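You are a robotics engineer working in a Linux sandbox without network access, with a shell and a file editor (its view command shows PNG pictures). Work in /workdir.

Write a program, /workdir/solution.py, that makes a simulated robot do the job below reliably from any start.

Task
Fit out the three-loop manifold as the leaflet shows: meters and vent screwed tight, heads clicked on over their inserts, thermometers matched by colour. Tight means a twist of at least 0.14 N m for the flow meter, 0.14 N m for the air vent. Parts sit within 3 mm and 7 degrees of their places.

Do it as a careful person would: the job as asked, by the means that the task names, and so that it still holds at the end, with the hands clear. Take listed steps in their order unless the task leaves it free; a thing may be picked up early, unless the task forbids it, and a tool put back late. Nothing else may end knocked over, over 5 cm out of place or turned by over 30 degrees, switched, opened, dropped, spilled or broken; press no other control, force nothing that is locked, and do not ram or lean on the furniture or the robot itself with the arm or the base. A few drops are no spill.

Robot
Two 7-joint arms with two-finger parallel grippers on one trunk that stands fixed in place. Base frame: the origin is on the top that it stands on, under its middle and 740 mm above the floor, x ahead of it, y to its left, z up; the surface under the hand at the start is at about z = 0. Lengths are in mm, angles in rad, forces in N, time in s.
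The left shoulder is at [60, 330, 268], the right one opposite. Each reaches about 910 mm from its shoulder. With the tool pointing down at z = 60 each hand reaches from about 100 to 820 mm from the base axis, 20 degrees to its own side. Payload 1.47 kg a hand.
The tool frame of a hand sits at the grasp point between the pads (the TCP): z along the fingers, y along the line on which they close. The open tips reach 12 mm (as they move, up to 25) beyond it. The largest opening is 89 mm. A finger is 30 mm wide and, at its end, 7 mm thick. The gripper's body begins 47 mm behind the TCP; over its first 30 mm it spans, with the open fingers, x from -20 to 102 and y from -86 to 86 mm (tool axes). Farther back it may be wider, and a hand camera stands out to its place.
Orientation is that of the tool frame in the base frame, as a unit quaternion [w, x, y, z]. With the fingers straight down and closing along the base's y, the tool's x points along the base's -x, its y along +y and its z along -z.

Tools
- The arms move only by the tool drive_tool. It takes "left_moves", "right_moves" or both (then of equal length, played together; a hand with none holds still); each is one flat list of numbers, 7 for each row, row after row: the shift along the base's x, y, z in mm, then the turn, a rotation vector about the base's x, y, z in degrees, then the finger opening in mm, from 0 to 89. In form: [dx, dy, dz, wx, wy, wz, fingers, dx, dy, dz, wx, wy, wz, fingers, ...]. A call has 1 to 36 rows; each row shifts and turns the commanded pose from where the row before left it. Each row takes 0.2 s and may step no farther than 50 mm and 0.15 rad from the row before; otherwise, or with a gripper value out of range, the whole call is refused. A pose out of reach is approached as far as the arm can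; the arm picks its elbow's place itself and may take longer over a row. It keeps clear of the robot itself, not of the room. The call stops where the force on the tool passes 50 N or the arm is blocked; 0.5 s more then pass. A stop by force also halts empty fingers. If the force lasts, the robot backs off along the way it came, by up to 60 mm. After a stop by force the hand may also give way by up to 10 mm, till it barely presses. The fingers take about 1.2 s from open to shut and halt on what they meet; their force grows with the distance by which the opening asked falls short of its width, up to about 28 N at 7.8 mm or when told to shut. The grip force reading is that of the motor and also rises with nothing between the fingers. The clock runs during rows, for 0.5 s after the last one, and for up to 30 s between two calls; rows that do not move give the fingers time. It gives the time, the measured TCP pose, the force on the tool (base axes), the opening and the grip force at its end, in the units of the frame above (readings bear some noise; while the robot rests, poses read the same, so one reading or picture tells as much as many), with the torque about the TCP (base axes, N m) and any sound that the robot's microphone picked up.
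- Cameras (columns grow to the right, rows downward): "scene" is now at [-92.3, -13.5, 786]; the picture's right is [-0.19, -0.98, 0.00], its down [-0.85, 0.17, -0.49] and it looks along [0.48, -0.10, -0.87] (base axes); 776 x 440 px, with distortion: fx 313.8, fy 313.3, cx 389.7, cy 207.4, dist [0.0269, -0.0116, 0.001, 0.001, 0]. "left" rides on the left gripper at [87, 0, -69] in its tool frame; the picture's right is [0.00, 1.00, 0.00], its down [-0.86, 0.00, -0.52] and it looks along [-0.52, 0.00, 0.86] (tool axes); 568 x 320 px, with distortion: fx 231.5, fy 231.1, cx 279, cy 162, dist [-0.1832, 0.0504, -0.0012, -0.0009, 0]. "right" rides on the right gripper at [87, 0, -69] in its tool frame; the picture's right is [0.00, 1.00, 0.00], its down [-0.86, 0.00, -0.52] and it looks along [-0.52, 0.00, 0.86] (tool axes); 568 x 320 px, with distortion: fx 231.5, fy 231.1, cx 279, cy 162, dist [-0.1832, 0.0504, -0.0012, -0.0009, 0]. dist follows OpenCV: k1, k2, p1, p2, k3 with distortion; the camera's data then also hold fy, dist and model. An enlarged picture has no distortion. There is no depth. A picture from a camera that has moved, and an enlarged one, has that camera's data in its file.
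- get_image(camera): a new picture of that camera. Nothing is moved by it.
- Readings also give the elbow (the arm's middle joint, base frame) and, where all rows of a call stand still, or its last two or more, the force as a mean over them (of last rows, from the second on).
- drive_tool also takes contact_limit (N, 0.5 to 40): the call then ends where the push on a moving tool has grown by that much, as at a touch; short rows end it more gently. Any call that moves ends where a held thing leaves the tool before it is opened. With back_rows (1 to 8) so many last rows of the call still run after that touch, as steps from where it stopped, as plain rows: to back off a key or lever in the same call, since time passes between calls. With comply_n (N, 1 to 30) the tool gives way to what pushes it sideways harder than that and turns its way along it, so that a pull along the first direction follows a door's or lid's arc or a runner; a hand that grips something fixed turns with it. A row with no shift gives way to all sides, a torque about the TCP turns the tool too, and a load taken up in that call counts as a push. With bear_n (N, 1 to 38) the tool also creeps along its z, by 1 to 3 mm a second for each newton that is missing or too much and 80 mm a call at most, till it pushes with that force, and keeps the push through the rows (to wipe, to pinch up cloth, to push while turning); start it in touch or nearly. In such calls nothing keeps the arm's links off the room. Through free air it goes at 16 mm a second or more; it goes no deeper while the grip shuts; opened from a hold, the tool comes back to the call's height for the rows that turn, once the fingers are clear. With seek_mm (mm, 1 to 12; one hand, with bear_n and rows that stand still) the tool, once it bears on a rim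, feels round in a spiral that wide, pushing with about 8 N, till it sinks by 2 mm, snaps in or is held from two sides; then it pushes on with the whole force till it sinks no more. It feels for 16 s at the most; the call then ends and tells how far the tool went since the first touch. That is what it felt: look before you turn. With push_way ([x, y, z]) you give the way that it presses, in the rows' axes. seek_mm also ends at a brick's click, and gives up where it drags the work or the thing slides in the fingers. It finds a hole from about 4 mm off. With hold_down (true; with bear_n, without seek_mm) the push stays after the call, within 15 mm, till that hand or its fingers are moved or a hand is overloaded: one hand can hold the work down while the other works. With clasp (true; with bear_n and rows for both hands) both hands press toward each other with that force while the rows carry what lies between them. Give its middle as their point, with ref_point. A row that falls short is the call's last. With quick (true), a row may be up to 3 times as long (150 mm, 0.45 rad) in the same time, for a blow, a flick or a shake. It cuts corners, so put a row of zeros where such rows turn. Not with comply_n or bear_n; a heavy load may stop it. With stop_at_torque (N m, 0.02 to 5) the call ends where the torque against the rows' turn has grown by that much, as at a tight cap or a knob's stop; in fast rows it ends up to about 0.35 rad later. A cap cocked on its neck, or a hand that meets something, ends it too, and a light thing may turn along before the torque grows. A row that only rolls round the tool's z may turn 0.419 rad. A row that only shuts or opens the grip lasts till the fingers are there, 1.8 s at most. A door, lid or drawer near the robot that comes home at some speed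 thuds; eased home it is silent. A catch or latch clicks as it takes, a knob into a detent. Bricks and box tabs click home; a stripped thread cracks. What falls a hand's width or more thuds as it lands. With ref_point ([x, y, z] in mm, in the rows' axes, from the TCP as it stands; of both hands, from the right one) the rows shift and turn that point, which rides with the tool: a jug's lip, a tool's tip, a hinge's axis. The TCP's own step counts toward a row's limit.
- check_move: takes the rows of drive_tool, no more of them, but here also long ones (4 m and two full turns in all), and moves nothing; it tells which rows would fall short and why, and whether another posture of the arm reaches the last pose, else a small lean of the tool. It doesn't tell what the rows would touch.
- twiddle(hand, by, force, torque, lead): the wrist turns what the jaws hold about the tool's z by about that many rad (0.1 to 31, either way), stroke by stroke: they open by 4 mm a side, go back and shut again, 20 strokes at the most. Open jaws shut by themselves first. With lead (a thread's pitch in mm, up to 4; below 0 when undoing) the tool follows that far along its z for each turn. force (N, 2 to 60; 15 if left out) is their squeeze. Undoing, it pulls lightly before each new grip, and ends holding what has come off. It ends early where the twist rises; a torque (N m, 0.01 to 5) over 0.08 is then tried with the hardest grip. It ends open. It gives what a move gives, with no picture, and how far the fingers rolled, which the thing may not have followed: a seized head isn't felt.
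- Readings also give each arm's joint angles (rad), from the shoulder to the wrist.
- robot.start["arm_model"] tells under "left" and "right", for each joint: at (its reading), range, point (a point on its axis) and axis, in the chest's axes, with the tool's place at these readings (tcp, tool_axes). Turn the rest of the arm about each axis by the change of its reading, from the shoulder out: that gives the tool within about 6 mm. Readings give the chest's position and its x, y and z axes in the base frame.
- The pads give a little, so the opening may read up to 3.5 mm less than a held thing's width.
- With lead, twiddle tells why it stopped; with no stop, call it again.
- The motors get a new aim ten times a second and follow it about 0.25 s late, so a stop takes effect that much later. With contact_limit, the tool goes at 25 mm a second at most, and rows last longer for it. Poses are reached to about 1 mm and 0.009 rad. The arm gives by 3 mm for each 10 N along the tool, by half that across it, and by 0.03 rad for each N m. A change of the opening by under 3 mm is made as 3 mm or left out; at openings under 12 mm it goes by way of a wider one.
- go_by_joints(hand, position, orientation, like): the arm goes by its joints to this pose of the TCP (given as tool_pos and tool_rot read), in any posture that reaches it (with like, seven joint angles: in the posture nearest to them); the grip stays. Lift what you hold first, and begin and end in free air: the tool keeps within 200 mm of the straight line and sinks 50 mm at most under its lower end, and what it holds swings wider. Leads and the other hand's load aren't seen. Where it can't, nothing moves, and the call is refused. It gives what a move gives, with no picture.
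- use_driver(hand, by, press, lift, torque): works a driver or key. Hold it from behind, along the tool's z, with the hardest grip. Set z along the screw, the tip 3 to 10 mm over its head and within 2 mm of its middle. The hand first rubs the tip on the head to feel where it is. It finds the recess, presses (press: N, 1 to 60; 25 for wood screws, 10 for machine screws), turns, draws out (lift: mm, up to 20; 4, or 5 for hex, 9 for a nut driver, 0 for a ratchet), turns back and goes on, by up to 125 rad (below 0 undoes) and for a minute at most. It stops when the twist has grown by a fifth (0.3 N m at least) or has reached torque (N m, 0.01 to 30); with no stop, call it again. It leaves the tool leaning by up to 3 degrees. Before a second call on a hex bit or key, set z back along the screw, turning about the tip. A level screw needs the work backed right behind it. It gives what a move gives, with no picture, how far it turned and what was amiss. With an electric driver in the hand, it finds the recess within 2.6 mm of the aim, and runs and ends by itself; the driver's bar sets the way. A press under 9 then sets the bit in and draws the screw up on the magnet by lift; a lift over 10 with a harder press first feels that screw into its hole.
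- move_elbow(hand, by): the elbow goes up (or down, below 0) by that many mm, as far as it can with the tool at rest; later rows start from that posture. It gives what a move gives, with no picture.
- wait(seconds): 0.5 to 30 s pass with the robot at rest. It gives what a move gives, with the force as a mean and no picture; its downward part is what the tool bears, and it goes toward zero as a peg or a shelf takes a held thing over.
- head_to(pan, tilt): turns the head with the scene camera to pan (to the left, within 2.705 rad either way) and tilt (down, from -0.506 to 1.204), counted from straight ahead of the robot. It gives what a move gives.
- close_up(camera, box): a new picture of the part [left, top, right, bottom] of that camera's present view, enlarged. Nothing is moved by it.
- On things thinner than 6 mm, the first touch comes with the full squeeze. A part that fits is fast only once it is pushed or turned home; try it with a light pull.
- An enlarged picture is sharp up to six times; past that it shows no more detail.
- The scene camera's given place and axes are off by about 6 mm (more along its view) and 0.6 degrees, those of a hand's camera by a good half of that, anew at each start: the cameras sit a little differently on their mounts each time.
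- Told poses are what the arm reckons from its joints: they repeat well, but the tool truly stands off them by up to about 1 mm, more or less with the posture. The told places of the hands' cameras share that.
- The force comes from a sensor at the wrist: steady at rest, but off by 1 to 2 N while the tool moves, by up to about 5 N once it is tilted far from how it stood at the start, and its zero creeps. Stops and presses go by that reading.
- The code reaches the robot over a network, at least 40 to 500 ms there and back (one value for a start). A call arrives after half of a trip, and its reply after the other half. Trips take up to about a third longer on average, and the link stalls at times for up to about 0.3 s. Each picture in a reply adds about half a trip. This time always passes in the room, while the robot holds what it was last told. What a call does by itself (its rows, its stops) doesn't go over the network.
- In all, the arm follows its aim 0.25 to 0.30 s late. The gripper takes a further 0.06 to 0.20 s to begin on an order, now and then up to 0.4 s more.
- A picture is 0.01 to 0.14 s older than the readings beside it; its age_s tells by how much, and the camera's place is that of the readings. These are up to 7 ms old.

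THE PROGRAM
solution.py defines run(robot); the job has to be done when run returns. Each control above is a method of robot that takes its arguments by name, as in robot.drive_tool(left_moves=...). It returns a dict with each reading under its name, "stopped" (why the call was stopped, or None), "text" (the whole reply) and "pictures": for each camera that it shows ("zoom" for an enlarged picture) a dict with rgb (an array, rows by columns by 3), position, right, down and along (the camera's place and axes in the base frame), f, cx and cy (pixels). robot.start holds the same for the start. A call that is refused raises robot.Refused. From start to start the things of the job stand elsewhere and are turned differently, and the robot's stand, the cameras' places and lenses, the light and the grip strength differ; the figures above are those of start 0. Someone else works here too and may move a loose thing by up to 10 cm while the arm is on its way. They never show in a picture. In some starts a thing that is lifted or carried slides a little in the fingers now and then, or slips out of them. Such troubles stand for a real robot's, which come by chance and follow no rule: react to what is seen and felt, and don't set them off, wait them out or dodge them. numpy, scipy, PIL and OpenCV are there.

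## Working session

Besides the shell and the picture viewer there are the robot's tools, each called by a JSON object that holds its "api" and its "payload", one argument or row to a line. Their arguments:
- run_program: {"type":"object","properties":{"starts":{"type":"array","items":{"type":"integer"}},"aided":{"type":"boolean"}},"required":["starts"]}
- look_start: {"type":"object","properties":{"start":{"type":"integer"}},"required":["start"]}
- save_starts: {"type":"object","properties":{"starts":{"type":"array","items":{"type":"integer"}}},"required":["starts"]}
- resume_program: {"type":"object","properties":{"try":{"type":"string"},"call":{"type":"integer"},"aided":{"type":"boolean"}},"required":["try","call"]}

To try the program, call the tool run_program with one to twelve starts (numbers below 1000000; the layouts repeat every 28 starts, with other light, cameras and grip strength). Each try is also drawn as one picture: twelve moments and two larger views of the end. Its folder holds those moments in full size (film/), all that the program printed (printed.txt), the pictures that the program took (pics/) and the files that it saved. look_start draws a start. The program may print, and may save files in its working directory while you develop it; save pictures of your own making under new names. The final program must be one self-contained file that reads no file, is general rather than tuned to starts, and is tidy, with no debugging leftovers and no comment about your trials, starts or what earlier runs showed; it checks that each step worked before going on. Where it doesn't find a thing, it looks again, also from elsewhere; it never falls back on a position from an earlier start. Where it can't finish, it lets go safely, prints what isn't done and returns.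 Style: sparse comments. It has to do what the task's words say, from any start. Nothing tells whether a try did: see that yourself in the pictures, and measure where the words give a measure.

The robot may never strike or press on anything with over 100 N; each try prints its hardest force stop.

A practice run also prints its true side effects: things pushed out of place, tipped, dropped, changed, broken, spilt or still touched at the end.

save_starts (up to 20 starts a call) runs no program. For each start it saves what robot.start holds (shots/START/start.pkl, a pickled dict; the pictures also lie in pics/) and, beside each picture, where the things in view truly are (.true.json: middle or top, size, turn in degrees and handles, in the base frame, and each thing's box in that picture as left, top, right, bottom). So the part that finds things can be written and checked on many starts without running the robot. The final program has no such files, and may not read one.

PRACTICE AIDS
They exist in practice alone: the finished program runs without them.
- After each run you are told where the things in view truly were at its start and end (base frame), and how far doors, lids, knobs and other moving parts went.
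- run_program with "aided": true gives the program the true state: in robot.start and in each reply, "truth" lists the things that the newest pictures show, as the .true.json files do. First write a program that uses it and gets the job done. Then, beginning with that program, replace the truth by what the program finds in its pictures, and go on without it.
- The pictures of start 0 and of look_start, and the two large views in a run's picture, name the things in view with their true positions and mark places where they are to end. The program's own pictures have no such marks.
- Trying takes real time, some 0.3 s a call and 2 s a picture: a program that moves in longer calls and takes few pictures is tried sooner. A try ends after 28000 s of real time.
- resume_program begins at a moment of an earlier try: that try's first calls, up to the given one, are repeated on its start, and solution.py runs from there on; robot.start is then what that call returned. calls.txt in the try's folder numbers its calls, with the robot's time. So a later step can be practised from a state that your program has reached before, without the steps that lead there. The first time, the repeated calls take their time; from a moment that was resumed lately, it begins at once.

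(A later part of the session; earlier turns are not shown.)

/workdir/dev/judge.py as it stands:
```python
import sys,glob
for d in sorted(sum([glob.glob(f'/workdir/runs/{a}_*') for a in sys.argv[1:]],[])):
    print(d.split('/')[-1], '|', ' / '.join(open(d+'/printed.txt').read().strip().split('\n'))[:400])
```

{"api": "run_program", "payload": {
  "starts": [600,601,602,603,604,605,606,607,608,609,610,611]
}}

```text
start 600: the program ran to its end; ended at 1923 s after 913 calls; force stops 0; side effects: none; picture: runs/051_start600/film.png
truly, at the start (base frame, mm): valve insert middle [305.0, 462.0, 27.0], turned -90.0 degrees; valve insert middle [382.0, 400.0, 15.0], turned -15.0 degrees; red thermometer middle [351.0, 581.0, 18.0], turned -7.0 degrees; actuator head middle [396.0, -268.0, 27.0], turned -51.0 degrees; flow meter middle [184.0, -140.0, 14.0], turned -87.0 degrees; actuator head middle [277.0, -268.0, 20.0], turned -158.0 degrees; flow meter middle [291.0, -114.0, 13.0], turned -3.0 degrees; actuator head middle [134.0, -228.0, 20.0], turned 71.0 degrees; flow meter middle [332.0, -167.0, 45.0], turned -88.0 degrees; air vent middle [377.0, -124.0, 16.0], turned -92.0 degrees; staple carton middle [570.0, 600.0, 35.0], turned -78.0 degrees; valve holder middle [304.0, 498.0, 12.0], turned -90.0 degrees; manifold leaflet middle [605.0, 99.0, 133.0], turned -88.0 degrees; meter holder middle [304.0, -168.0, 12.0], turned -88.0 degrees
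truly, at the end (base frame, mm): valve insert middle [244.0, 40.0, 80.0], turned 104.0 degrees; valve insert middle [244.0, 105.0, 80.0], turned -98.0 degrees; blue thermometer middle [244.0, 242.0, 78.0], turned 107.0 degrees; red thermometer middle [336.0, 242.0, 98.0], turned -91.0 degrees; actuator head middle [244.0, 105.0, 91.0], turned -52.0 degrees; flow meter middle [336.0, 105.0, 115.0], turned -31.0 degrees; actuator head middle [244.0, 170.0, 91.0], turned -146.0 degrees; flow meter middle [336.0, 170.0, 115.0], turned -11.0 degrees; actuator head middle [244.0, 40.0, 91.0], turned 87.0 degrees; flow meter middle [336.0, 40.0, 115.0], turned -51.0 degrees; air vent middle [336.0, -23.0, 114.0], turned 159.0 degrees
actuator head: the fingers shut to 0 mm, not on the part as planned
The manifold is fitted out.

start 601: the program ran to its end; ended at 1630 s after 742 calls; force stops 0; side effects: none; picture: runs/051_start601/film.png
truly, at the start (base frame, mm): valve insert middle [176.0, 25.0, 15.0], turned -32.0 degrees; valve insert middle [254.0, 125.0, 27.0], turned -89.0 degrees; valve insert middle [354.0, 108.0, 15.0], turned -109.0 degrees; blue thermometer middle [98.0, 157.0, 18.0], turned -114.0 degrees; red thermometer middle [213.0, 251.0, 20.0], turned 6.0 degrees; actuator head middle [334.0, -684.0, 20.0], turned -10.0 degrees; flow meter middle [99.0, -581.0, 14.0], turned 71.0 degrees; actuator head middle [246.0, -713.0, 20.0], turned 162.0 degrees; flow meter middle [153.0, -631.0, 13.0], turned 1.0 degrees; actuator head middle [119.0, -704.0, 20.0], turned 108.0 degrees; flow meter middle [261.0, -462.0, 14.0], turned -140.0 degrees; air vent middle [256.0, -608.0, 16.0], turned -152.0 degrees; manifold leaflet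 middle [593.0, -174.0, 133.0], turned -87.0 degrees; staple carton middle [520.0, 250.0, 35.0], turned -78.0 degrees; valve holder middle [253.0, 161.0, 12.0], turned -89.0 degrees; meter holder middle [261.0, -535.0, 12.0], turned -88.0 degrees
truly, at the end (base frame, mm): valve insert middle [194.0, -245.0, 80.0], turned -89.0 degrees; blue thermometer middle [194.0, -108.0, 78.0], turned -87.0 degrees; red thermometer middle [286.0, -108.0, 98.0], turned 18.0 degrees; actuator head middle [194.0, -245.0, 91.0], turned 105.0 degrees; flow meter middle [286.0, -180.0, 115.0], turned 14.0 degrees; actuator head middle [194.0, -310.0, 91.0], turned 0.0 degrees; flow meter middle [286.0, -245.0, 115.0], turned -63.0 degrees; actuator head middle [194.0, -180.0, 91.0], turned 109.0 degrees; flow meter middle [286.0, -310.0, 115.0], turned -12.0 degrees; air vent middle [286.0, -373.0, 114.0], turned 53.0 degrees
The manifold is fitted out.

start 602: the program ran to its end; ended at 2374 s after 1057 calls; force stops 0; side effects: none; picture: runs/051_start602/film.png
truly, at the start (base frame, mm): valve insert middle [211.0, 68.0, 15.0], turned 79.0 degrees; valve insert middle [269.0, 74.0, 15.0], turned -157.0 degrees; valve insert middle [361.0, 89.0, 15.0], turned 176.0 degrees; blue thermometer middle [262.0, 231.0, 22.0], turned -91.0 degrees; red thermometer middle [427.0, 195.0, 20.0], turned -87.0 degrees; actuator head middle [331.0, -601.0, 20.0], turned -104.0 degrees; flow meter middle [144.0, -535.0, 14.0], turned 137.0 degrees; actuator head middle [223.0, -727.0, 20.0], turned -128.0 degrees; flow meter middle [266.0, -439.0, 45.0], turned -100.0 degrees; actuator head middle [104.0, -636.0, 20.0], turned 48.0 degrees; flow meter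 middle [310.0, -494.0, 14.0], turned -108.0 degrees; air vent middle [354.0, -406.0, 16.0], turned -124.0 degrees; manifold leaflet middle [564.0, -73.0, 133.0], turned -90.0 degrees; valve holder middle [311.0, 200.0, 12.0], turned -91.0 degrees
truly, at the end (base frame, mm): valve insert middle [244.0, -195.0, 80.0], turned -74.0 degrees; valve insert middle [244.0, -130.0, 80.0], turned 112.0 degrees; valve insert middle [244.0, -260.0, 81.0], turned -93.0 degrees; blue thermometer middle [244.0, -58.0, 78.0], turned 80.0 degrees; red thermometer middle [336.0, -58.0, 98.0], turned 102.0 degrees; actuator head middle [244.0, -195.0, 91.0], turned 74.0 degrees; flow meter middle [336.0, -130.0, 115.0], turned 7.0 degrees; actuator head middle [244.0, -130.0, 91.0], turned 78.0 degrees; flow meter middle [336.0, -195.0, 115.0], turned -129.0 degrees; actuator head middle [244.0, -260.0, 91.0], turned -69.0 degrees; flow meter middle [336.0, -260.0, 115.0], turned -62.0 degrees; air vent middle [336.0, -323.0, 114.0], turned 53.0 degrees
air vent: it slipped out of the fingers
valve insert: it slipped out of the fingers
valve insert: it does not go into the port
The manifold is fitted out.

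start 603: the program ran to its end; ended at 1916 s after 894 calls; force stops 1, the hardest at 50 N; side effects: none; picture: runs/051_start603/film.png
truly, at the start (base frame, mm): valve insert middle [126.0, 456.0, 15.0], turned -29.0 degrees; valve insert middle [190.0, 391.0, 15.0], turned 68.0 degrees; valve insert middle [298.0, 474.0, 15.0], turned -66.0 degrees; blue thermometer middle [69.0, 533.0, 18.0], turned -65.0 degrees; red thermometer middle [240.0, 605.0, 21.0], turned 107.0 degrees; actuator head middle [383.0, -389.0, 20.0], turned 81.0 degrees; flow meter middle [143.0, -211.0, 14.0], turned 103.0 degrees; actuator head middle [292.0, -247.0, 20.0], turned -160.0 degrees; flow meter middle [227.0, -141.0, 45.0], turned -87.0 degrees; actuator head middle [265.0, -323.0, 20.0], turned -145.0 degrees; flow meter middle [245.0, -102.0, 14.0], turned -96.0 degrees; air vent middle [350.0, -134.0, 44.0], turned -87.0 degrees; manifold leaflet middle [601.0, 212.0, 133.0], turned -77.0 degrees; meter holder middle [259.0, -140.0, 12.0], turned -87.0 degrees; pipe coil middle [590.0, -300.0, 24.0], turned -90.0 degrees
truly, at the end (base frame, mm): valve insert middle [244.0, 170.0, 80.0], turned 166.0 degrees; valve insert middle [244.0, 105.0, 80.0], turned -51.0 degrees; valve insert middle [244.0, 40.0, 80.0], turned 30.0 degrees; blue thermometer middle [244.0, 242.0, 78.0], turned -150.0 degrees; red thermometer middle [336.0, 242.0, 98.0], turned 9.0 degrees; actuator head middle [244.0, 170.0, 91.0], turned 13.0 degrees; flow meter middle [336.0, 170.0, 115.0], turned -32.0 degrees; actuator head middle [244.0, 40.0, 91.0], turned 12.0 degrees; flow meter middle [336.0, 105.0, 115.0], turned -130.0 degrees; actuator head middle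 [244.0, 105.0, 91.0], turned -170.0 degrees; flow meter middle [336.0, 40.0, 115.0], turned -20.0 degrees; air vent middle [336.0, -23.0, 114.0], turned -99.0 degrees
The manifold is fitted out.

start 604: the program ran to its end; ended at 1676 s after 797 calls; force stops 0; side effects: none; picture: runs/051_start604/film.png
truly, at the start (base frame, mm): valve insert middle [290.0, 464.0, 27.0], turned -90.0 degrees; valve insert middle [326.0, 419.0, 15.0], turned 165.0 degrees; blue thermometer middle [231.0, 611.0, 18.0], turned -139.0 degrees; red thermometer middle [323.0, 586.0, 18.0], turned 6.0 degrees; actuator head middle [402.0, -302.0, 20.0], turned -59.0 degrees; flow meter middle [162.0, -118.0, 14.0], turned -175.0 degrees; actuator head middle [288.0, -311.0, 27.0], turned -69.0 degrees; flow meter middle [223.0, -131.0, 14.0], turned 36.0 degrees; actuator head middle [113.0, -233.0, 20.0], turned -101.0 degrees; flow meter middle [273.0, -130.0, 14.0], turned 53.0 degrees; air vent middle [401.0, -122.0, 16.0], turned -77.0 degrees; valve holder middle [290.0, 500.0, 12.0], turned -90.0 degrees; manifold leaflet middle [523.0, 167.0, 133.0], turned -87.0 degrees; staple carton middle [570.0, 600.0, 35.0], turned -78.0 degrees; meter holder middle [323.0, -185.0, 12.0], turned -85.0 degrees
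truly, at the end (base frame, mm): valve insert middle [244.0, 170.0, 80.0], turned 162.0 degrees; valve insert middle [244.0, 105.0, 80.0], turned 99.0 degrees; blue thermometer middle [244.0, 242.0, 78.0], turned -146.0 degrees; red thermometer middle [336.0, 242.0, 98.0], turned 101.0 degrees; actuator head middle [244.0, 105.0, 91.0], turned 178.0 degrees; flow meter middle [336.0, 170.0, 115.0], turned -92.0 degrees; actuator head middle [244.0, 40.0, 91.0], turned -135.0 degrees; flow meter middle [336.0, 40.0, 115.0], turned 127.0 degrees; actuator head middle [244.0, 170.0, 91.0], turned 12.0 degrees; flow meter middle [336.0, 105.0, 115.0], turned 65.0 degrees; air vent middle [336.0, -23.0, 114.0], turned -55.0 degrees
valve insert: it slipped out of the fingers
The manifold is fitted out.

start 605: the program ran to its end; ended at 1997 s after 1008 calls; force stops 0; side effects: none; picture: runs/051_start605/film.png
truly, at the start (base frame, mm): valve insert middle [287.0, 363.0, 15.0], turned 41.0 degrees; valve insert middle [409.0, 446.0, 15.0], turned 50.0 degrees; red thermometer middle [424.0, 542.0, 18.0], turned 57.0 degrees; actuator head middle [385.0, -338.0, 20.0], turned 155.0 degrees; flow meter middle [207.0, -143.0, 14.0], turned 80.0 degrees; actuator head middle [307.0, -423.0, 20.0], turned 94.0 degrees; flow meter middle [268.0, -190.0, 45.0], turned -79.0 degrees; actuator head middle [240.0, -315.0, 20.0], turned -69.0 degrees; flow meter middle [327.0, -179.0, 45.0], turned -79.0 degrees; air vent middle [359.0, -125.0, 28.0], turned 24.0 degrees; manifold leaflet middle [541.0, 17.0, 133.0], turned -89.0 degrees; staple carton middle [570.0, 550.0, 35.0], turned -78.0 degrees; valve holder middle [290.0, 450.0, 12.0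], turned -90.0 degrees; meter holder middle [299.0, -184.0, 12.0], turned -79.0 degrees
truly, at the end (base frame, mm): valve insert middle [244.0, -10.0, 80.0], turned 96.0 degrees; blue thermometer middle [244.0, 192.0, 78.0], turned -87.0 degrees; red thermometer middle [336.0, 192.0, 98.0], turned 154.0 degrees; actuator head middle [244.0, 55.0, 91.0], turned -131.0 degrees; flow meter middle [336.0, -10.0, 115.0], turned 14.0 degrees; actuator head middle [244.0, -10.0, 91.0], turned 49.0 degrees; flow meter middle [336.0, 55.0, 115.0], turned -176.0 degrees; actuator head middle [244.0, 120.0, 91.0], turned 75.0 degrees; flow meter middle [336.0, 120.0, 115.0], turned -19.0 degrees; air vent middle [336.0, -73.0, 114.0], turned -70.0 degrees
air vent: it is caught under something
air vent: the left arm cannot come down at [121. -10.  39.]
air vent: the left arm cannot come down at [117. -12.  37.]
valve insert: the left hand did not get up: stopped in row 4 (left hand): the held thing left the tool
actuator head: it slipped out of the fingers
The manifold is fitted out.

start 606: the program ran to its end; ended at 1740 s after 808 calls; force stops 0; side effects: none; picture: runs/051_start606/film.png
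truly, at the start (base frame, mm): valve insert middle [195.0, 123.0, 15.0], turned 93.0 degrees; valve insert middle [272.0, 101.0, 15.0], turned 150.0 degrees; valve insert middle [360.0, 80.0, 15.0], turned -35.0 degrees; blue thermometer middle [279.0, 332.0, 18.0], turned 61.0 degrees; red thermometer middle [409.0, 208.0, 20.0], turned 93.0 degrees; actuator head middle [335.0, -652.0, 20.0], turned -169.0 degrees; flow meter middle [123.0, -513.0, 13.0], turned -171.0 degrees; actuator head middle [394.0, -584.0, 20.0], turned -179.0 degrees; flow meter middle [243.0, -388.0, 17.0], turned -59.0 degrees; actuator head middle [177.0, -553.0, 20.0], turned -128.0 degrees; flow meter middle [328.0, -407.0, 13.0], turned -16.0 degrees; air vent middle [373.0, -397.0, 17.0], turned -160.0 degrees; manifold leaflet middle [580.0, -103.0, 133.0], turned -88.0 degrees; valve holder middle [290.0, 200.0, 12.0], turned -90.0 degrees
truly, at the end (base frame, mm): valve insert middle [244.0, -260.0, 80.0], turned 61.0 degrees; valve insert middle [244.0, -130.0, 80.0], turned 120.0 degrees; valve insert middle [244.0, -195.0, 80.0], turned 4.0 degrees; blue thermometer middle [244.0, -58.0, 78.0], turned 4.0 degrees; red thermometer middle [336.0, -58.0, 98.0], turned -34.0 degrees; actuator head middle [244.0, -130.0, 91.0], turned 120.0 degrees; flow meter middle [336.0, -130.0, 115.0], turned -147.0 degrees; actuator head middle [244.0, -195.0, 91.0], turned -75.0 degrees; flow meter middle [336.0, -260.0, 115.0], turned -18.0 degrees; actuator head middle [244.0, -260.0, 91.0], turned -74.0 degrees; flow meter middle [336.0, -195.0, 115.0], turned 53.0 degrees; air vent middle [336.0, -323.0, 114.0], turned -13.0 degrees
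The manifold is fitted out.

start 607: the program ran to its end; ended at 1835 s after 912 calls; force stops 0; side effects: none; picture: runs/051_start607/film.png
truly, at the start (base frame, mm): valve insert middle [199.0, 14.0, 15.0], turned 116.0 degrees; valve insert middle [222.0, 64.0, 15.0], turned -151.0 degrees; valve insert middle [237.0, -117.0, 27.0], turned -176.0 degrees; blue thermometer middle [127.0, 185.0, 22.0], turned -81.0 degrees; red thermometer middle [342.0, 181.0, 18.0], turned 164.0 degrees; actuator head middle [257.0, -707.0, 20.0], turned -66.0 degrees; flow meter middle [75.0, -522.0, 14.0], turned 120.0 degrees; actuator head middle [358.0, -622.0, 27.0], turned -67.0 degrees; flow meter middle [220.0, -484.0, 14.0], turned -138.0 degrees; actuator head middle [55.0, -619.0, 20.0], turned 97.0 degrees; flow meter middle [284.0, -595.0, 14.0], turned -81.0 degrees; air vent middle [333.0, -498.0, 16.0], turned -170.0 degrees; manifold leaflet middle [505.0, -143.0, 133.0], turned -94.0 degrees; staple carton middle [520.0, 250.0, 35.0], turned -78.0 degrees; meter holder middle [260.0, -545.0, 12.0], turned -90.0 degrees
truly, at the end (base frame, mm): blue thermometer middle [194.0, -108.0, 78.0], turned -32.0 degrees; red thermometer middle [286.0, -108.0, 98.0], turned 28.0 degrees; actuator head middle [194.0, -180.0, 91.0], turned 132.0 degrees; flow meter middle [286.0, -180.0, 115.0], turned -49.0 degrees; actuator head middle [194.0, -310.0, 91.0], turned -39.0 degrees; flow meter middle [286.0, -245.0, 115.0], turned -92.0 degrees; actuator head middle [194.0, -246.0, 91.0], turned 82.0 degrees; flow meter middle [286.0, -310.0, 115.0], turned 4.0 degrees; air vent middle [286.0, -373.0, 114.0], turned -62.0 degrees
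valve insert: the fingers shut to 0 mm, not on the part as planned
The manifold is fitted out.

start 608: the program ran to its end; ended at 1557 s after 757 calls; force stops 0; side effects: none; picture: runs/051_start608/film.png
truly, at the start (base frame, mm): valve insert middle [128.0, 41.0, 15.0], turned 14.0 degrees; valve insert middle [208.0, -2.0, 15.0], turned 29.0 degrees; valve insert middle [294.0, -6.0, 15.0], turned -43.0 degrees; blue thermometer middle [247.0, 149.0, 22.0], turned -89.0 degrees; red thermometer middle [327.0, 151.0, 22.0], turned -89.0 degrees; actuator head middle [356.0, -633.0, 20.0], turned 9.0 degrees; flow meter middle [100.0, -497.0, 14.0], turned -45.0 degrees; actuator head middle [272.0, -662.0, 20.0], turned 146.0 degrees; flow meter middle [257.0, -487.0, 13.0], turned -18.0 degrees; actuator head middle [47.0, -612.0, 20.0], turned 83.0 degrees; flow meter middle [316.0, -476.0, 14.0], turned -46.0 degrees; air vent middle [351.0, -545.0, 44.0], turned -90.0 degrees; meter holder middle [260.0, -545.0, 12.0], turned -90.0 degrees; manifold leaflet middle [497.0, -228.0, 133.0], turned -95.0 degrees; valve holder middle [297.0, 120.0, 12.0], turned -89.0 degrees
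truly, at the end (base frame, mm): valve insert middle [194.0, -245.0, 80.0], turned -41.0 degrees; valve insert middle [195.0, -310.0, 80.0], turned -106.0 degrees; blue thermometer middle [194.0, -108.0, 78.0], turned -49.0 degrees; red thermometer middle [286.0, -108.0, 98.0], turned -56.0 degrees; actuator head middle [194.0, -310.0, 91.0], turned 90.0 degrees; flow meter middle [286.0, -180.0, 115.0], turned 66.0 degrees; actuator head middle [194.0, -180.0, 91.0], turned 120.0 degrees; flow meter middle [286.0, -310.0, 115.0], turned -70.0 degrees; actuator head middle [194.0, -245.0, 91.0], turned 117.0 degrees; flow meter middle [286.0, -245.0, 115.0], turned -94.0 degrees; air vent middle [286.0, -373.0, 114.0], turned 118.0 degrees
The manifold is fitted out.

start 609: the program ran to its end; ended at 1792 s after 871 calls; force stops 0; side effects: none; picture: runs/051_start609/film.png
truly, at the start (base frame, mm): valve insert middle [159.0, 156.0, 15.0], turned 2.0 degrees; valve insert middle [314.0, 156.0, 27.0], turned -100.0 degrees; valve insert middle [438.0, 162.0, 11.0], turned -99.0 degrees; blue thermometer middle [34.0, 157.0, 18.0], turned -139.0 degrees; red thermometer middle [252.0, 337.0, 18.0], turned -155.0 degrees; actuator head middle [410.0, -590.0, 27.0], turned -101.0 degrees; flow meter middle [184.0, -435.0, 13.0], turned 0.0 degrees; actuator head middle [305.0, -563.0, 27.0], turned -85.0 degrees; flow meter middle [233.0, -445.0, 13.0], turned 144.0 degrees; actuator head middle [176.0, -612.0, 20.0], turned -55.0 degrees; flow meter middle [321.0, -393.0, 17.0], turned -122.0 degrees; air vent middle [393.0, -424.0, 16.0], turned -145.0 degrees; manifold leaflet middle [595.0, -47.0, 133.0], turned -75.0 degrees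; valve holder middle [321.0, 191.0, 12.0], turned -100.0 degrees; staple carton middle [570.0, 300.0, 35.0], turned -78.0 degrees
truly, at the end (base frame, mm): valve insert middle [245.0, -195.0, 81.0], turned 131.0 degrees; blue thermometer middle [244.0, -58.0, 78.0], turned -62.0 degrees; red thermometer middle [336.0, -58.0, 98.0], turned 156.0 degrees; actuator head middle [244.0, -195.0, 91.0], turned 76.0 degrees; flow meter middle [336.0, -130.0, 115.0], turned 7.0 degrees; actuator head middle [244.0, -260.0, 91.0], turned -49.0 degrees; flow meter middle [336.0, -195.0, 115.0], turned 35.0 degrees; actuator head middle [244.0, -130.0, 91.0], turned 150.0 degrees; flow meter middle [336.0, -260.0, 115.0], turned 45.0 degrees; air vent middle [336.0, -323.0, 114.0], turned 3.0 degrees
The manifold is fitted out.

start 610: the program ran to its end; ended at 1633 s after 788 calls; force stops 0; side effects: none; picture: runs/051_start610/film.png
truly, at the start (base frame, mm): valve insert middle [368.0, 478.0, 27.0], turned -83.0 degrees; valve insert middle [316.0, 395.0, 15.0], turned 151.0 degrees; blue thermometer middle [191.0, 609.0, 18.0], turned 54.0 degrees; red thermometer middle [390.0, 547.0, 22.0], turned -83.0 degrees; actuator head middle [401.0, -278.0, 20.0], turned -78.0 degrees; flow meter middle [234.0, -94.0, 14.0], turned 93.0 degrees; actuator head middle [300.0, -270.0, 20.0], turned -18.0 degrees; flow meter middle [254.0, -190.0, 45.0], turned -91.0 degrees; actuator head middle [188.0, -300.0, 20.0], turned -52.0 degrees; flow meter middle [309.0, -116.0, 14.0], turned -27.0 degrees; air vent middle [360.0, -100.0, 16.0], turned 172.0 degrees; manifold leaflet middle [564.0, 134.0, 133.0], turned -81.0 degrees; valve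 holder middle [364.0, 513.0, 12.0], turned -83.0 degrees; meter holder middle [286.0, -190.0, 12.0], turned -91.0 degrees; staple carton middle [570.0, 600.0, 35.0], turned -78.0 degrees
truly, at the end (base frame, mm): valve insert middle [244.0, 40.0, 80.0], turned 174.0 degrees; valve insert middle [244.0, 105.0, 80.0], turned 38.0 degrees; blue thermometer middle [244.0, 242.0, 78.0], turned 87.0 degrees; red thermometer middle [336.0, 242.0, 98.0], turned -95.0 degrees; actuator head middle [244.0, 105.0, 91.0], turned -179.0 degrees; flow meter middle [336.0, 40.0, 115.0], turned -40.0 degrees; actuator head middle [244.0, 40.0, 91.0], turned -15.0 degrees; flow meter middle [336.0, 105.0, 115.0], turned -18.0 degrees; actuator head middle [244.0, 170.0, 91.0], turned -165.0 degrees; flow meter middle [336.0, 170.0, 115.0], turned -92.0 degrees; air vent middle [336.0, -23.0, 114.0], turned -23.0 degrees
The manifold is fitted out.

start 611: the program ran to its end; ended at 1815 s after 849 calls; force stops 1, the hardest at 51 N; side effects: none; picture: runs/051_start611/film.png
truly, at the start (base frame, mm): valve insert middle [259.0, 413.0, 15.0], turned -17.0 degrees; valve insert middle [304.0, 428.0, 15.0], turned 89.0 degrees; valve insert middle [404.0, 503.0, 15.0], turned 66.0 degrees; blue thermometer middle [263.0, 590.0, 20.0], turned -3.0 degrees; red thermometer middle [385.0, 632.0, 18.0], turned -92.0 degrees; actuator head middle [322.0, -262.0, 27.0], turned -96.0 degrees; flow meter middle [140.0, -237.0, 14.0], turned -168.0 degrees; actuator head middle [341.0, -356.0, 20.0], turned 23.0 degrees; flow meter middle [239.0, -189.0, 14.0], turned 82.0 degrees; actuator head middle [248.0, -362.0, 20.0], turned -109.0 degrees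; flow meter middle [314.0, -99.0, 14.0], turned 85.0 degrees; air vent middle [382.0, -88.0, 29.0], turned 125.0 degrees; manifold leaflet middle [606.0, 173.0, 133.0], turned -81.0 degrees; valve holder middle [290.0, 500.0, 12.0], turned -90.0 degrees; meter holder middle [280.0, -147.0, 12.0], turned -86.0 degrees; staple carton middle [570.0, 600.0, 35.0], turned -78.0 degrees
truly, at the end (base frame, mm): valve insert middle [244.0, 105.0, 80.0], turned 168.0 degrees; valve insert middle [244.0, 40.0, 80.0], turned -165.0 degrees; valve insert middle [244.0, 170.0, 80.0], turned 8.0 degrees; blue thermometer middle [244.0, 242.0, 78.0], turned -118.0 degrees; red thermometer middle [336.0, 242.0, 98.0], turned -81.0 degrees; actuator head middle [244.0, 170.0, 91.0], turned -168.0 degrees; flow meter middle [336.0, 170.0, 115.0], turned -53.0 degrees; actuator head middle [244.0, 40.0, 91.0], turned 163.0 degrees; flow meter middle [336.0, 40.0, 115.0], turned -55.0 degrees; actuator head middle [244.0, 105.0, 91.0], turned 77.0 degrees; flow meter middle [336.0, 105.0, 115.0], turned -39.0 degrees; air vent middle [336.0, -23.0, 114.0], turned -51.0 degrees
flow meter: the fingers shut to 0 mm, not on the part as planned
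The manifold is fitted out.
```

```bash
cd /workdir && cmp solution.py /tmp/final_v4.py && echo "solution.py is v4" && python3 dev/judge.py 051; ls runs/051_start607 runs/051_start607/film; python3 -c "
from PIL import Image; print(Image.open('runs/051_start607/film.png').size)"
```

```text
solution.py is v4
051_start600 | actuator head: the fingers shut to 0 mm, not on the part as planned / The manifold is fitted out.
051_start601 | The manifold is fitted out.
051_start602 | air vent: it slipped out of the fingers / valve insert: it slipped out of the fingers / valve insert: it does not go into the port / The manifold is fitted out.
051_start603 | The manifold is fitted out.
051_start604 | valve insert: it slipped out of the fingers / The manifold is fitted out.
051_start605 | air vent: it is caught under something / air vent: the left arm cannot come down at [121. -10.  39.] / air vent: the left arm cannot come down at [117. -12.  37.] / valve insert: the left hand did not get up: stopped in row 4 (left hand): the held thing left the tool / actuator head: it slipped out of the fingers / The manifold is fitted out.
051_start606 | The manifold is fitted out.
051_start607 | valve insert: the fingers shut to 0 mm, not on the part as planned / The manifold is fitted out.
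051_start608 | The manifold is fitted out.
051_start609 | The manifold is fitted out.
051_start610 | The manifold is fitted out.
051_start611 | flow meter: the fingers shut to 0 mm, not on the part as planned / The manifold is fitted out.
runs/051_start607:
calls.txt
film
film.png
pics
printed.txt
solution.py

runs/051_start607/film:
00_0s.png
01_38s.png
02_81s.png
03_125s.png
04_183s.png
05_363s.png
06_528s.png
07_774s.png
08_1132s.png
09_1396s.png
10_1632s.png
11_1835s.png
(1280, 1000)
```

View /workdir/runs/051_start607/film.png

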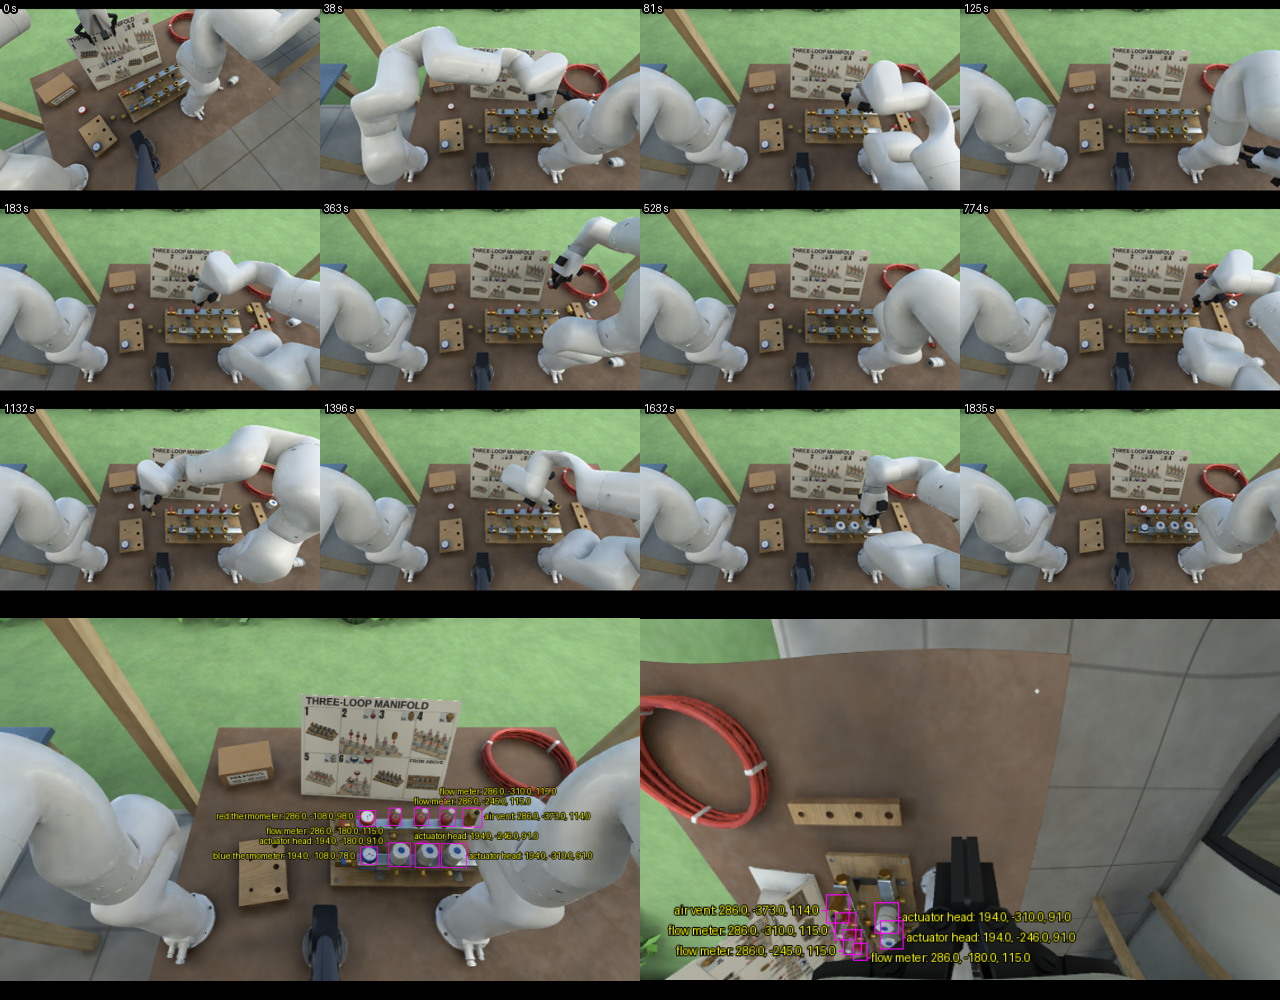

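{"api": "run_program", "payload": {
  "starts": [612,613,614,615,616,617,618,619]
}}

```text
start 612: the program ran to its end; ended at 1869 s after 844 calls; force stops 0; side effects: none; picture: runs/052_start612/film.png
truly, at the start (base frame, mm): valve insert middle [223.0, 412.0, 15.0], turned -177.0 degrees; valve insert middle [290.0, 464.0, 27.0], turned -90.0 degrees; valve insert middle [403.0, 513.0, 15.0], turned -71.0 degrees; red thermometer middle [254.0, 632.0, 18.0], turned 78.0 degrees; actuator head middle [380.0, -275.0, 20.0], turned 100.0 degrees; flow meter middle [172.0, -104.0, 13.0], turned -21.0 degrees; actuator head middle [292.0, -296.0, 20.0], turned 0.0 degrees; flow meter middle [269.0, -180.0, 13.0], turned -134.0 degrees; actuator head middle [172.0, -338.0, 20.0], turned -63.0 degrees; flow meter middle [303.0, -131.0, 45.0], turned -80.0 degrees; air vent middle [348.0, -73.0, 28.0], turned 87.0 degrees; valve holder middle [290.0, 500.0, 12.0], turned -90.0 degrees; pipe coil middle [590.0, -300.0, 24.0], turned -90.0 degrees; staple carton middle [570.0, 600.0, 35.0], turned -78.0 degrees; meter holder middle [275.0, -136.0, 12.0], turned -80.0 degrees
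truly, at the end (base frame, mm): valve insert middle [244.0, 170.0, 80.0], turned 98.0 degrees; valve insert middle [244.0, 40.0, 80.0], turned 158.0 degrees; valve insert middle [244.0, 105.0, 80.0], turned 115.0 degrees; blue thermometer middle [244.0, 242.0, 78.0], turned 48.0 degrees; red thermometer middle [336.0, 242.0, 98.0], turned -148.0 degrees; actuator head middle [244.0, 105.0, 91.0], turned 75.0 degrees; flow meter middle [336.0, 170.0, 115.0], turned 59.0 degrees; actuator head middle [244.0, 170.0, 91.0], turned 16.0 degrees; flow meter middle [336.0, 40.0, 115.0], turned -69.0 degrees; actuator head middle [244.0, 40.0, 91.0], turned 76.0 degrees; flow meter middle [336.0, 105.0, 115.0], turned -4.0 degrees; air vent middle [336.0, -23.0, 114.0], turned 35.0 degrees
The manifold is fitted out.

start 613: the program ran to its end; ended at 2004 s after 863 calls; force stops 0; side effects: none; picture: runs/052_start613/film.png
truly, at the start (base frame, mm): valve insert middle [142.0, 439.0, 15.0], turned -73.0 degrees; valve insert middle [261.0, 372.0, 15.0], turned 90.0 degrees; valve insert middle [324.0, 360.0, 15.0], turned -102.0 degrees; blue thermometer middle [156.0, 596.0, 18.0], turned 52.0 degrees; red thermometer middle [323.0, 550.0, 22.0], turned -65.0 degrees; actuator head middle [398.0, -269.0, 20.0], turned -139.0 degrees; flow meter middle [252.0, -89.0, 14.0], turned -90.0 degrees; actuator head middle [311.0, -310.0, 20.0], turned 93.0 degrees; flow meter middle [317.0, -110.0, 14.0], turned -21.0 degrees; actuator head middle [82.0, -209.0, 20.0], turned -12.0 degrees; flow meter middle [324.0, -185.0, 45.0], turned -93.0 degrees; air vent middle [363.0, -103.0, 16.0], turned -118.0 degrees; manifold leaflet middle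 [604.0, 64.0, 133.0], turned -94.0 degrees; valve holder middle [309.0, 510.0, 12.0], turned -65.0 degrees; meter holder middle [296.0, -184.0, 12.0], turned -93.0 degrees
truly, at the end (base frame, mm): valve insert middle [244.0, 170.0, 80.0], turned 134.0 degrees; valve insert middle [244.0, 105.0, 80.0], turned -28.0 degrees; valve insert middle [244.0, 40.0, 80.0], turned -168.0 degrees; blue thermometer middle [244.0, 242.0, 78.0], turned 79.0 degrees; red thermometer middle [336.0, 242.0, 98.0], turned 124.0 degrees; actuator head middle [244.0, 105.0, 91.0], turned 75.0 degrees; flow meter middle [336.0, 40.0, 115.0], turned -18.0 degrees; actuator head middle [244.0, 170.0, 91.0], turned 14.0 degrees; flow meter middle [336.0, 105.0, 115.0], turned 51.0 degrees; actuator head middle [244.0, 40.0, 91.0], turned 2.0 degrees; flow meter middle [336.0, 170.0, 115.0], turned -29.0 degrees; air vent middle [336.0, -23.0, 114.0], turned 27.0 degrees
actuator head: the right arm cannot come down at [ 116. -217.   33.]
The manifold is fitted out.

start 614: the program ran to its end; ended at 1757 s after 811 calls; force stops 0; side effects: none; picture: runs/052_start614/film.png
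truly, at the start (base frame, mm): valve insert middle [142.0, 63.0, 15.0], turned 120.0 degrees; valve insert middle [230.0, 69.0, 15.0], turned 92.0 degrees; valve insert middle [342.0, 99.0, 15.0], turned 142.0 degrees; blue thermometer middle [89.0, 182.0, 18.0], turned -113.0 degrees; red thermometer middle [380.0, 225.0, 18.0], turned 126.0 degrees; actuator head middle [341.0, -651.0, 20.0], turned 9.0 degrees; flow meter middle [94.0, -535.0, 14.0], turned 89.0 degrees; actuator head middle [190.0, -660.0, 20.0], turned 167.0 degrees; flow meter middle [241.0, -463.0, 14.0], turned -162.0 degrees; actuator head middle [11.0, -612.0, 20.0], turned 17.0 degrees; flow meter middle [324.0, -595.0, 14.0], turned -75.0 degrees; air vent middle [355.0, -498.0, 16.0], turned -173.0 degrees; manifold leaflet middle [573.0, -164.0, 133.0], turned -97.0 degrees; meter holder middle [260.0, -545.0, 12.0], turned -90.0 degrees; valve holder middle [240.0, 150.0, 12.0], turned -90.0 degrees; staple carton middle [520.0, 250.0, 35.0], turned -78.0 degrees
truly, at the end (base frame, mm): valve insert middle [195.0, -310.0, 80.0], turned -17.0 degrees; blue thermometer middle [194.0, -108.0, 78.0], turned 147.0 degrees; red thermometer middle [286.0, -108.0, 98.0], turned 8.0 degrees; actuator head middle [194.0, -310.0, 91.0], turned 75.0 degrees; flow meter middle [286.0, -180.0, 115.0], turned 9.0 degrees; actuator head middle [194.0, -180.0, 91.0], turned 120.0 degrees; flow meter middle [286.0, -245.0, 115.0], turned 6.0 degrees; actuator head middle [194.0, -245.0, 91.0], turned 105.0 degrees; flow meter middle [286.0, -310.0, 115.0], turned 10.0 degrees; air vent middle [286.0, -373.0, 114.0], turned -51.0 degrees
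The manifold is fitted out.

start 615: the program ran to its end; ended at 1817 s after 786 calls; force stops 0; side effects: none; picture: runs/052_start615/film.png
truly, at the start (base frame, mm): valve insert middle [334.0, 80.0, 27.0], turned -89.0 degrees; valve insert middle [394.0, 81.0, 27.0], turned -89.0 degrees; valve insert middle [396.0, 210.0, 15.0], turned 158.0 degrees; blue thermometer middle [180.0, 183.0, 18.0], turned -156.0 degrees; red thermometer middle [367.0, 356.0, 18.0], turned -170.0 degrees; actuator head middle [411.0, -591.0, 20.0], turned 63.0 degrees; flow meter middle [176.0, -546.0, 14.0], turned -119.0 degrees; actuator head middle [326.0, -566.0, 20.0], turned 133.0 degrees; flow meter middle [297.0, -414.0, 14.0], turned 15.0 degrees; flow meter middle [377.0, -415.0, 14.0], turned 164.0 degrees; air vent middle [453.0, -411.0, 16.0], turned -137.0 degrees; meter holder middle [310.0, -495.0, 12.0], turned -90.0 degrees; pipe coil middle [590.0, -600.0, 24.0], turned -90.0 degrees; valve holder middle [394.0, 117.0, 12.0], turned -89.0 degrees
truly, at the end (base frame, mm): valve insert middle [244.0, -195.0, 80.0], turned -142.0 degrees; valve insert middle [244.0, -260.0, 80.0], turned -76.0 degrees; valve insert middle [244.0, -130.0, 80.0], turned 70.0 degrees; blue thermometer middle [244.0, -58.0, 78.0], turned -129.0 degrees; red thermometer middle [336.0, -58.0, 98.0], turned 60.0 degrees; actuator head middle [244.0, -195.0, 91.0], turned -77.0 degrees; flow meter middle [336.0, -260.0, 115.0], turned -91.0 degrees; actuator head middle [244.0, -260.0, 91.0], turned -26.0 degrees; flow meter middle [336.0, -195.0, 115.0], turned -29.0 degrees; actuator head middle [244.0, -130.0, 91.0], turned 116.0 degrees;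 flow meter middle [336.0, -130.0, 115.0], turned 18.0 degrees; air vent middle [336.0, -323.0, 114.0], turned -45.0 degrees
The manifold is fitted out.

start 616: the program ran to its end; ended at 2471 s after 1080 calls; force stops 0; side effects: none; picture: runs/052_start616/film.png
truly, at the start (base frame, mm): valve insert middle [181.0, 126.0, 15.0], turned 15.0 degrees; valve insert middle [241.0, 62.0, 15.0], turned -57.0 degrees; valve insert middle [320.0, 108.0, 15.0], turned 39.0 degrees; blue thermometer middle [122.0, 124.0, 18.0], turned -131.0 degrees; red thermometer middle [370.0, 260.0, 22.0], turned -77.0 degrees; actuator head middle [407.0, -716.0, 20.0], turned -52.0 degrees; flow meter middle [131.0, -534.0, 14.0], turned 174.0 degrees; actuator head middle [245.0, -581.0, 20.0], turned -147.0 degrees; flow meter middle [250.0, -444.0, 14.0], turned 73.0 degrees; actuator head middle [371.0, -602.0, 20.0], turned 159.0 degrees; flow meter middle [326.0, -492.0, 45.0], turned -88.0 degrees; air vent middle [401.0, -533.0, 16.0], turned -87.0 degrees; manifold leaflet middle [593.0, -79.0, 133.0], turned -91.0 degrees; meter holder middle [298.0, -493.0, 12.0], turned -88.0 degrees; valve holder middle [347.0, 224.0, 12.0], turned -77.0 degrees
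truly, at the end (base frame, mm): valve insert middle [244.0, -195.0, 80.0], turned -25.0 degrees; valve insert middle [244.0, -260.0, 80.0], turned -3.0 degrees; blue thermometer middle [244.0, -58.0, 78.0], turned -139.0 degrees; red thermometer middle [336.0, -58.0, 98.0], turned -170.0 degrees; actuator head middle [244.0, -130.0, 91.0], turned 152.0 degrees; flow meter middle [336.0, -130.0, 115.0], turned 26.0 degrees; actuator head middle [244.0, -195.0, 91.0], turned -69.0 degrees; flow meter middle [336.0, -195.0, 115.0], turned 87.0 degrees; actuator head middle [244.0, -260.0, 91.0], turned 161.0 degrees; flow meter middle [336.0, -260.0, 115.0], turned -64.0 degrees; air vent middle [336.0, -323.0, 114.0], turned -25.0 degrees
valve insert: the right hand did not get up: stopped in row 8 (right hand): the held thing left the tool
valve insert: the right hand did not get up: stopped in row 7 (right hand): the held thing left the tool
valve insert: it slipped out of the fingers
valve insert: it does not go into the port
actuator head: it slipped out of the fingers
The manifold is fitted out.

start 617: the program ran to its end; ended at 2813 s after 1686 calls; force stops 9, the hardest at 50 N; side effects: none; picture: runs/052_start617/film.png
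truly, at the start (base frame, mm): valve insert middle [322.0, 417.0, 15.0], turned -115.0 degrees; valve insert middle [348.0, 350.0, 15.0], turned -177.0 degrees; blue thermometer middle [295.0, 559.0, 21.0], turned -48.0 degrees; red thermometer middle [362.0, 519.0, 22.0], turned -94.0 degrees; actuator head middle [386.0, -299.0, 27.0], turned -114.0 degrees; flow meter middle [212.0, -92.0, 17.0], turned -66.0 degrees; actuator head middle [290.0, -271.0, 27.0], turned -95.0 degrees; flow meter middle [278.0, -155.0, 14.0], turned -100.0 degrees; actuator head middle [182.0, -282.0, 20.0], turned 31.0 degrees; flow meter middle [339.0, -111.0, 14.0], turned -64.0 degrees; air vent middle [427.0, -100.0, 16.0], turned -154.0 degrees; manifold leaflet middle [596.0, 178.0, 133.0], turned -75.0 degrees; valve holder middle [330.0, 491.0, 12.0], turned -94.0 degrees; meter holder middle [310.0, -195.0, 12.0], turned -90.0 degrees; staple carton middle [570.0, 600.0, 35.0], turned -78.0 degrees
truly, at the end (base frame, mm): valve insert middle [244.0, 40.0, 80.0], turned -136.0 degrees; valve insert middle [244.0, 105.0, 80.0], turned 72.0 degrees; blue thermometer middle [244.0, 242.0, 78.0], turned -123.0 degrees; red thermometer middle [336.0, 242.0, 98.0], turned -173.0 degrees; actuator head middle [244.0, 105.0, 91.0], turned 162.0 degrees; flow meter middle [336.0, 105.0, 115.0], turned -29.0 degrees; actuator head middle [244.0, 40.0, 91.0], turned 71.0 degrees; flow meter middle [336.0, 40.0, 115.0], turned -128.0 degrees; actuator head middle [244.0, 170.0, 91.0], turned -165.0 degrees; flow meter middle [336.0, 170.0, 115.0], turned 33.0 degrees; air vent middle [336.0, -23.0, 114.0], turned -27.0 degrees
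flow meter: the right hand did not get up: stopped in row 4 (right hand): the held thing left the tool
flow meter: it slipped out of the fingers
valve insert: it stands 10 mm above its seat
valve insert: it stands 9 mm above its seat
valve insert: it stands 9 mm above its seat
valve insert: it stands 9 mm above its seat
valve insert: it stands 9 mm above its seat
valve insert: it stands 9 mm above its seat
valve insert: it stands 10 mm above its seat
valve insert: it stands 9 mm above its seat
valve insert: it stands 9 mm above its seat
valve insert: it stands 9 mm above its seat
valve insert: it stands 10 mm above its seat
valve insert: it stands 9 mm above its seat
valve insert: it stands 9 mm above its seat
valve insert: it stands 9 mm above its seat
valve insert: it stands 9 mm above its seat
valve insert: it stands 9 mm above its seat
valve insert: it stands 9 mm above its seat
valve insert: it stands 9 mm above its seat
valve insert: it stands 10 mm above its seat
valve insert: it stands 10 mm above its seat
valve insert: it stands 9 mm above its seat
valve insert: it stands 9 mm above its seat
valve insert: it stands 9 mm above its seat
The manifold is fitted out.

start 618: the program ran to its end; ended at 1873 s after 877 calls; force stops 0; side effects: none; picture: runs/052_start618/film.png
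truly, at the start (base frame, mm): valve insert middle [359.0, 382.0, 15.0], turned 48.0 degrees; valve insert middle [433.0, 382.0, 15.0], turned -176.0 degrees; blue thermometer middle [262.0, 572.0, 20.0], turned -37.0 degrees; red thermometer middle [431.0, 538.0, 18.0], turned 1.0 degrees; actuator head middle [401.0, -252.0, 27.0], turned -116.0 degrees; flow meter middle [61.0, -228.0, 14.0], turned -154.0 degrees; actuator head middle [326.0, -326.0, 27.0], turned -63.0 degrees; flow meter middle [119.0, -113.0, 14.0], turned -118.0 degrees; actuator head middle [185.0, -306.0, 20.0], turned -141.0 degrees; flow meter middle [170.0, -138.0, 14.0], turned 121.0 degrees; air vent middle [399.0, -95.0, 16.0], turned -111.0 degrees; valve holder middle [211.0, 498.0, 12.0], turned -124.0 degrees; meter holder middle [193.0, -181.0, 12.0], turned -67.0 degrees; manifold leaflet middle [586.0, 254.0, 133.0], turned -96.0 degrees
truly, at the end (base frame, mm): valve insert middle [244.0, 105.0, 80.0], turned 3.0 degrees; valve insert middle [244.0, 170.0, 80.0], turned 82.0 degrees; blue thermometer middle [244.0, 242.0, 78.0], turned -160.0 degrees; red thermometer middle [336.0, 242.0, 98.0], turned 150.0 degrees; actuator head middle [244.0, 40.0, 91.0], turned 28.0 degrees; flow meter middle [336.0, 105.0, 115.0], turned -73.0 degrees; actuator head middle [244.0, 170.0, 91.0], turned -147.0 degrees; flow meter middle [336.0, 170.0, 115.0], turned -93.0 degrees; actuator head middle [244.0, 105.0, 91.0], turned 66.0 degrees; flow meter middle [336.0, 40.0, 115.0], turned -40.0 degrees; air vent middle [336.0, -23.0, 114.0], turned -4.0 degrees
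The manifold is fitted out.

start 619: the program ran to its end; ended at 1816 s after 858 calls; force stops 1, the hardest at 56 N; side effects: none; picture: runs/052_start619/film.png
truly, at the start (base frame, mm): valve insert middle [67.0, 96.0, 12.0], turned -33.0 degrees; valve insert middle [178.0, 77.0, 27.0], turned -95.0 degrees; valve insert middle [305.0, 42.0, 15.0], turned -59.0 degrees; blue thermometer middle [311.0, 230.0, 18.0], turned 151.0 degrees; red thermometer middle [305.0, 161.0, 20.0], turned 86.0 degrees; actuator head middle [363.0, -688.0, 20.0], turned 85.0 degrees; flow meter middle [132.0, -529.0, 13.0], turned 126.0 degrees; actuator head middle [188.0, -632.0, 20.0], turned 175.0 degrees; flow meter middle [226.0, -501.0, 14.0], turned 82.0 degrees; actuator head middle [289.0, -661.0, 20.0], turned 70.0 degrees; flow meter middle [323.0, -589.0, 14.0], turned 85.0 degrees; air vent middle [337.0, -489.0, 16.0], turned -173.0 degrees; manifold leaflet middle [500.0, -147.0, 133.0], turned -86.0 degrees; meter holder middle [260.0, -545.0, 12.0], turned -90.0 degrees
truly, at the end (base frame, mm): valve insert middle [194.0, -180.0, 80.0], turned -43.0 degrees; blue thermometer middle [194.0, -108.0, 78.0], turned 95.0 degrees; red thermometer middle [286.0, -108.0, 98.0], turned -78.0 degrees; actuator head middle [194.0, -310.0, 91.0], turned -3.0 degrees; flow meter middle [286.0, -310.0, 115.0], turned -51.0 degrees; actuator head middle [194.0, -180.0, 91.0], turned 119.0 degrees; flow meter middle [286.0, -245.0, 115.0], turned 20.0 degrees; actuator head middle [194.0, -245.0, 91.0], turned 75.0 degrees; flow meter middle [286.0, -180.0, 115.0], turned 52.0 degrees; air vent middle [286.0, -373.0, 114.0], turned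 -43.0 degrees
The manifold is fitted out.
```

```bash
cd /workdir; ls runs/052_start617 runs/052_start617/film; ls runs/052_start617/pics | grep png | tr '\n' ' '; echo; awk '{print $4}' runs/052_start617/calls.txt | uniq -c | awk '{n+=$1; if ($1>12) print n-$1+1, n, $0}' | head -60; cat runs/052_start617/calls.txt | sed -n '400,420p'
```

```text
runs/052_start617:
calls.txt
film
film.png
pics
printed.txt
solution.py

runs/052_start617/film:
00_0s.png
01_48s.png
02_101s.png
03_187s.png
04_372s.png
05_633s.png
06_999s.png
07_1253s.png
08_1539s.png
09_1891s.png
10_2325s.png
11_2813s.png
000_left.png 000_right.png 000_scene.png 013_zoom.png 021_zoom.png 026_zoom.png 031_zoom.png 035_zoom.png 039_zoom.png 042_zoom.png 046_zoom.png 049_zoom.png 054_zoom.png 059_zoom.png 070_zoom.png 073_zoom.png 078_zoom.png 081_zoom.png 085_zoom.png 088_zoom.png 092_zoom.png 097_zoom.png 100_zoom.png 104_zoom.png 107_zoom.png 123_zoom.png 129_zoom.png 138_zoom.png 1421_zoom.png 1424_zoom.png 1430_zoom.png 1435_zoom.png 1445_zoom.png 1494_zoom.png 1498_zoom.png 1503_zoom.png 1508_zoom.png 1519_zoom.png 1552_zoom.png 1556_zoom.png 1562_zoom.png 1567_zoom.png 1578_zoom.png 1612_zoom.png 1616_zoom.png 1630_zoom.png 1635_zoom.png 1644_zoom.png 1675_zoom.png 1678_zoom.png 1684_zoom.png 1689_zoom.png 1696_zoom.png 1714_zoom.png 1717_zoom.png 1722_zoom.png 1727_zoom.png 1735_zoom.png 175_zoom.png 180_zoom.png 195_zoom.png 201_zoom.png 209_zoom.png 246_zoom.png 250_zoom.png 265_zoom.png 289_zoom.png 293_zoom.png 300_zoom.png 311_zoom.png 315_zoom.png 319_zoom.png 326_zoom.png 331_zoom.png 339_zoom.png 343_zoom.png 346_zoom.png 362_zoom.png 368_zoom.png 375_zoom.png 411_zoom.png 414_zoom.png 430_zoom.png 435_zoom.png 442_zoom.png 471_zoom.png 476_zoom.png 482_zoom.png 487_zoom.png 495_zoom.png 535_zoom.png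 538_zoom.png 543_zoom.png 548_zoom.png 556_zoom.png 563_zoom.png 
446 459      14 drive_tool
463 480      18 drive_tool
512 524      13 drive_tool
529 560      32 drive_tool
564 595      32 drive_tool
599 631      33 drive_tool
635 666      32 drive_tool
670 702      33 drive_tool
706 737      32 drive_tool
741 771      31 drive_tool
775 807      33 drive_tool
811 842      32 drive_tool
846 878      33 drive_tool
882 908      27 drive_tool
912 935      24 drive_tool
939 970      32 drive_tool
974 1006      33 drive_tool
1010 1041      32 drive_tool
1045 1073      29 drive_tool
1077 1109      33 drive_tool
1113 1143      31 drive_tool
1147 1175      29 drive_tool
1179 1208      30 drive_tool
1212 1243      32 drive_tool
1247 1277      31 drive_tool
1281 1312      32 drive_tool
1316 1353      38 drive_tool
1383 1398      16 drive_tool
1402 1420      19 drive_tool
1467 1482      16 drive_tool
1523 1542      20 drive_tool
1588 1604      17 drive_tool
400 985.9 s drive_tool
401 987.5 s drive_tool
402 987.7 s check_move
403 991.8 s drive_tool
404 992.9 s go_by_joints
405 994.4 s drive_tool
406 994.4 s check_move
407 995.6 s drive_tool
408 998.8 s drive_tool
409 999.6 s drive_tool
410 1001.7 s drive_tool
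411 1005.3 s drive_tool
412 1070.5 s twiddle
413 1105.5 s twiddle
414 1107.5 s drive_tool
415 1108.4 s drive_tool
416 1110.0 s drive_tool
417 1113.9 s drive_tool
418 1116.0 s drive_tool
419 1116.1 s check_move
420 1122.3 s drive_tool
```

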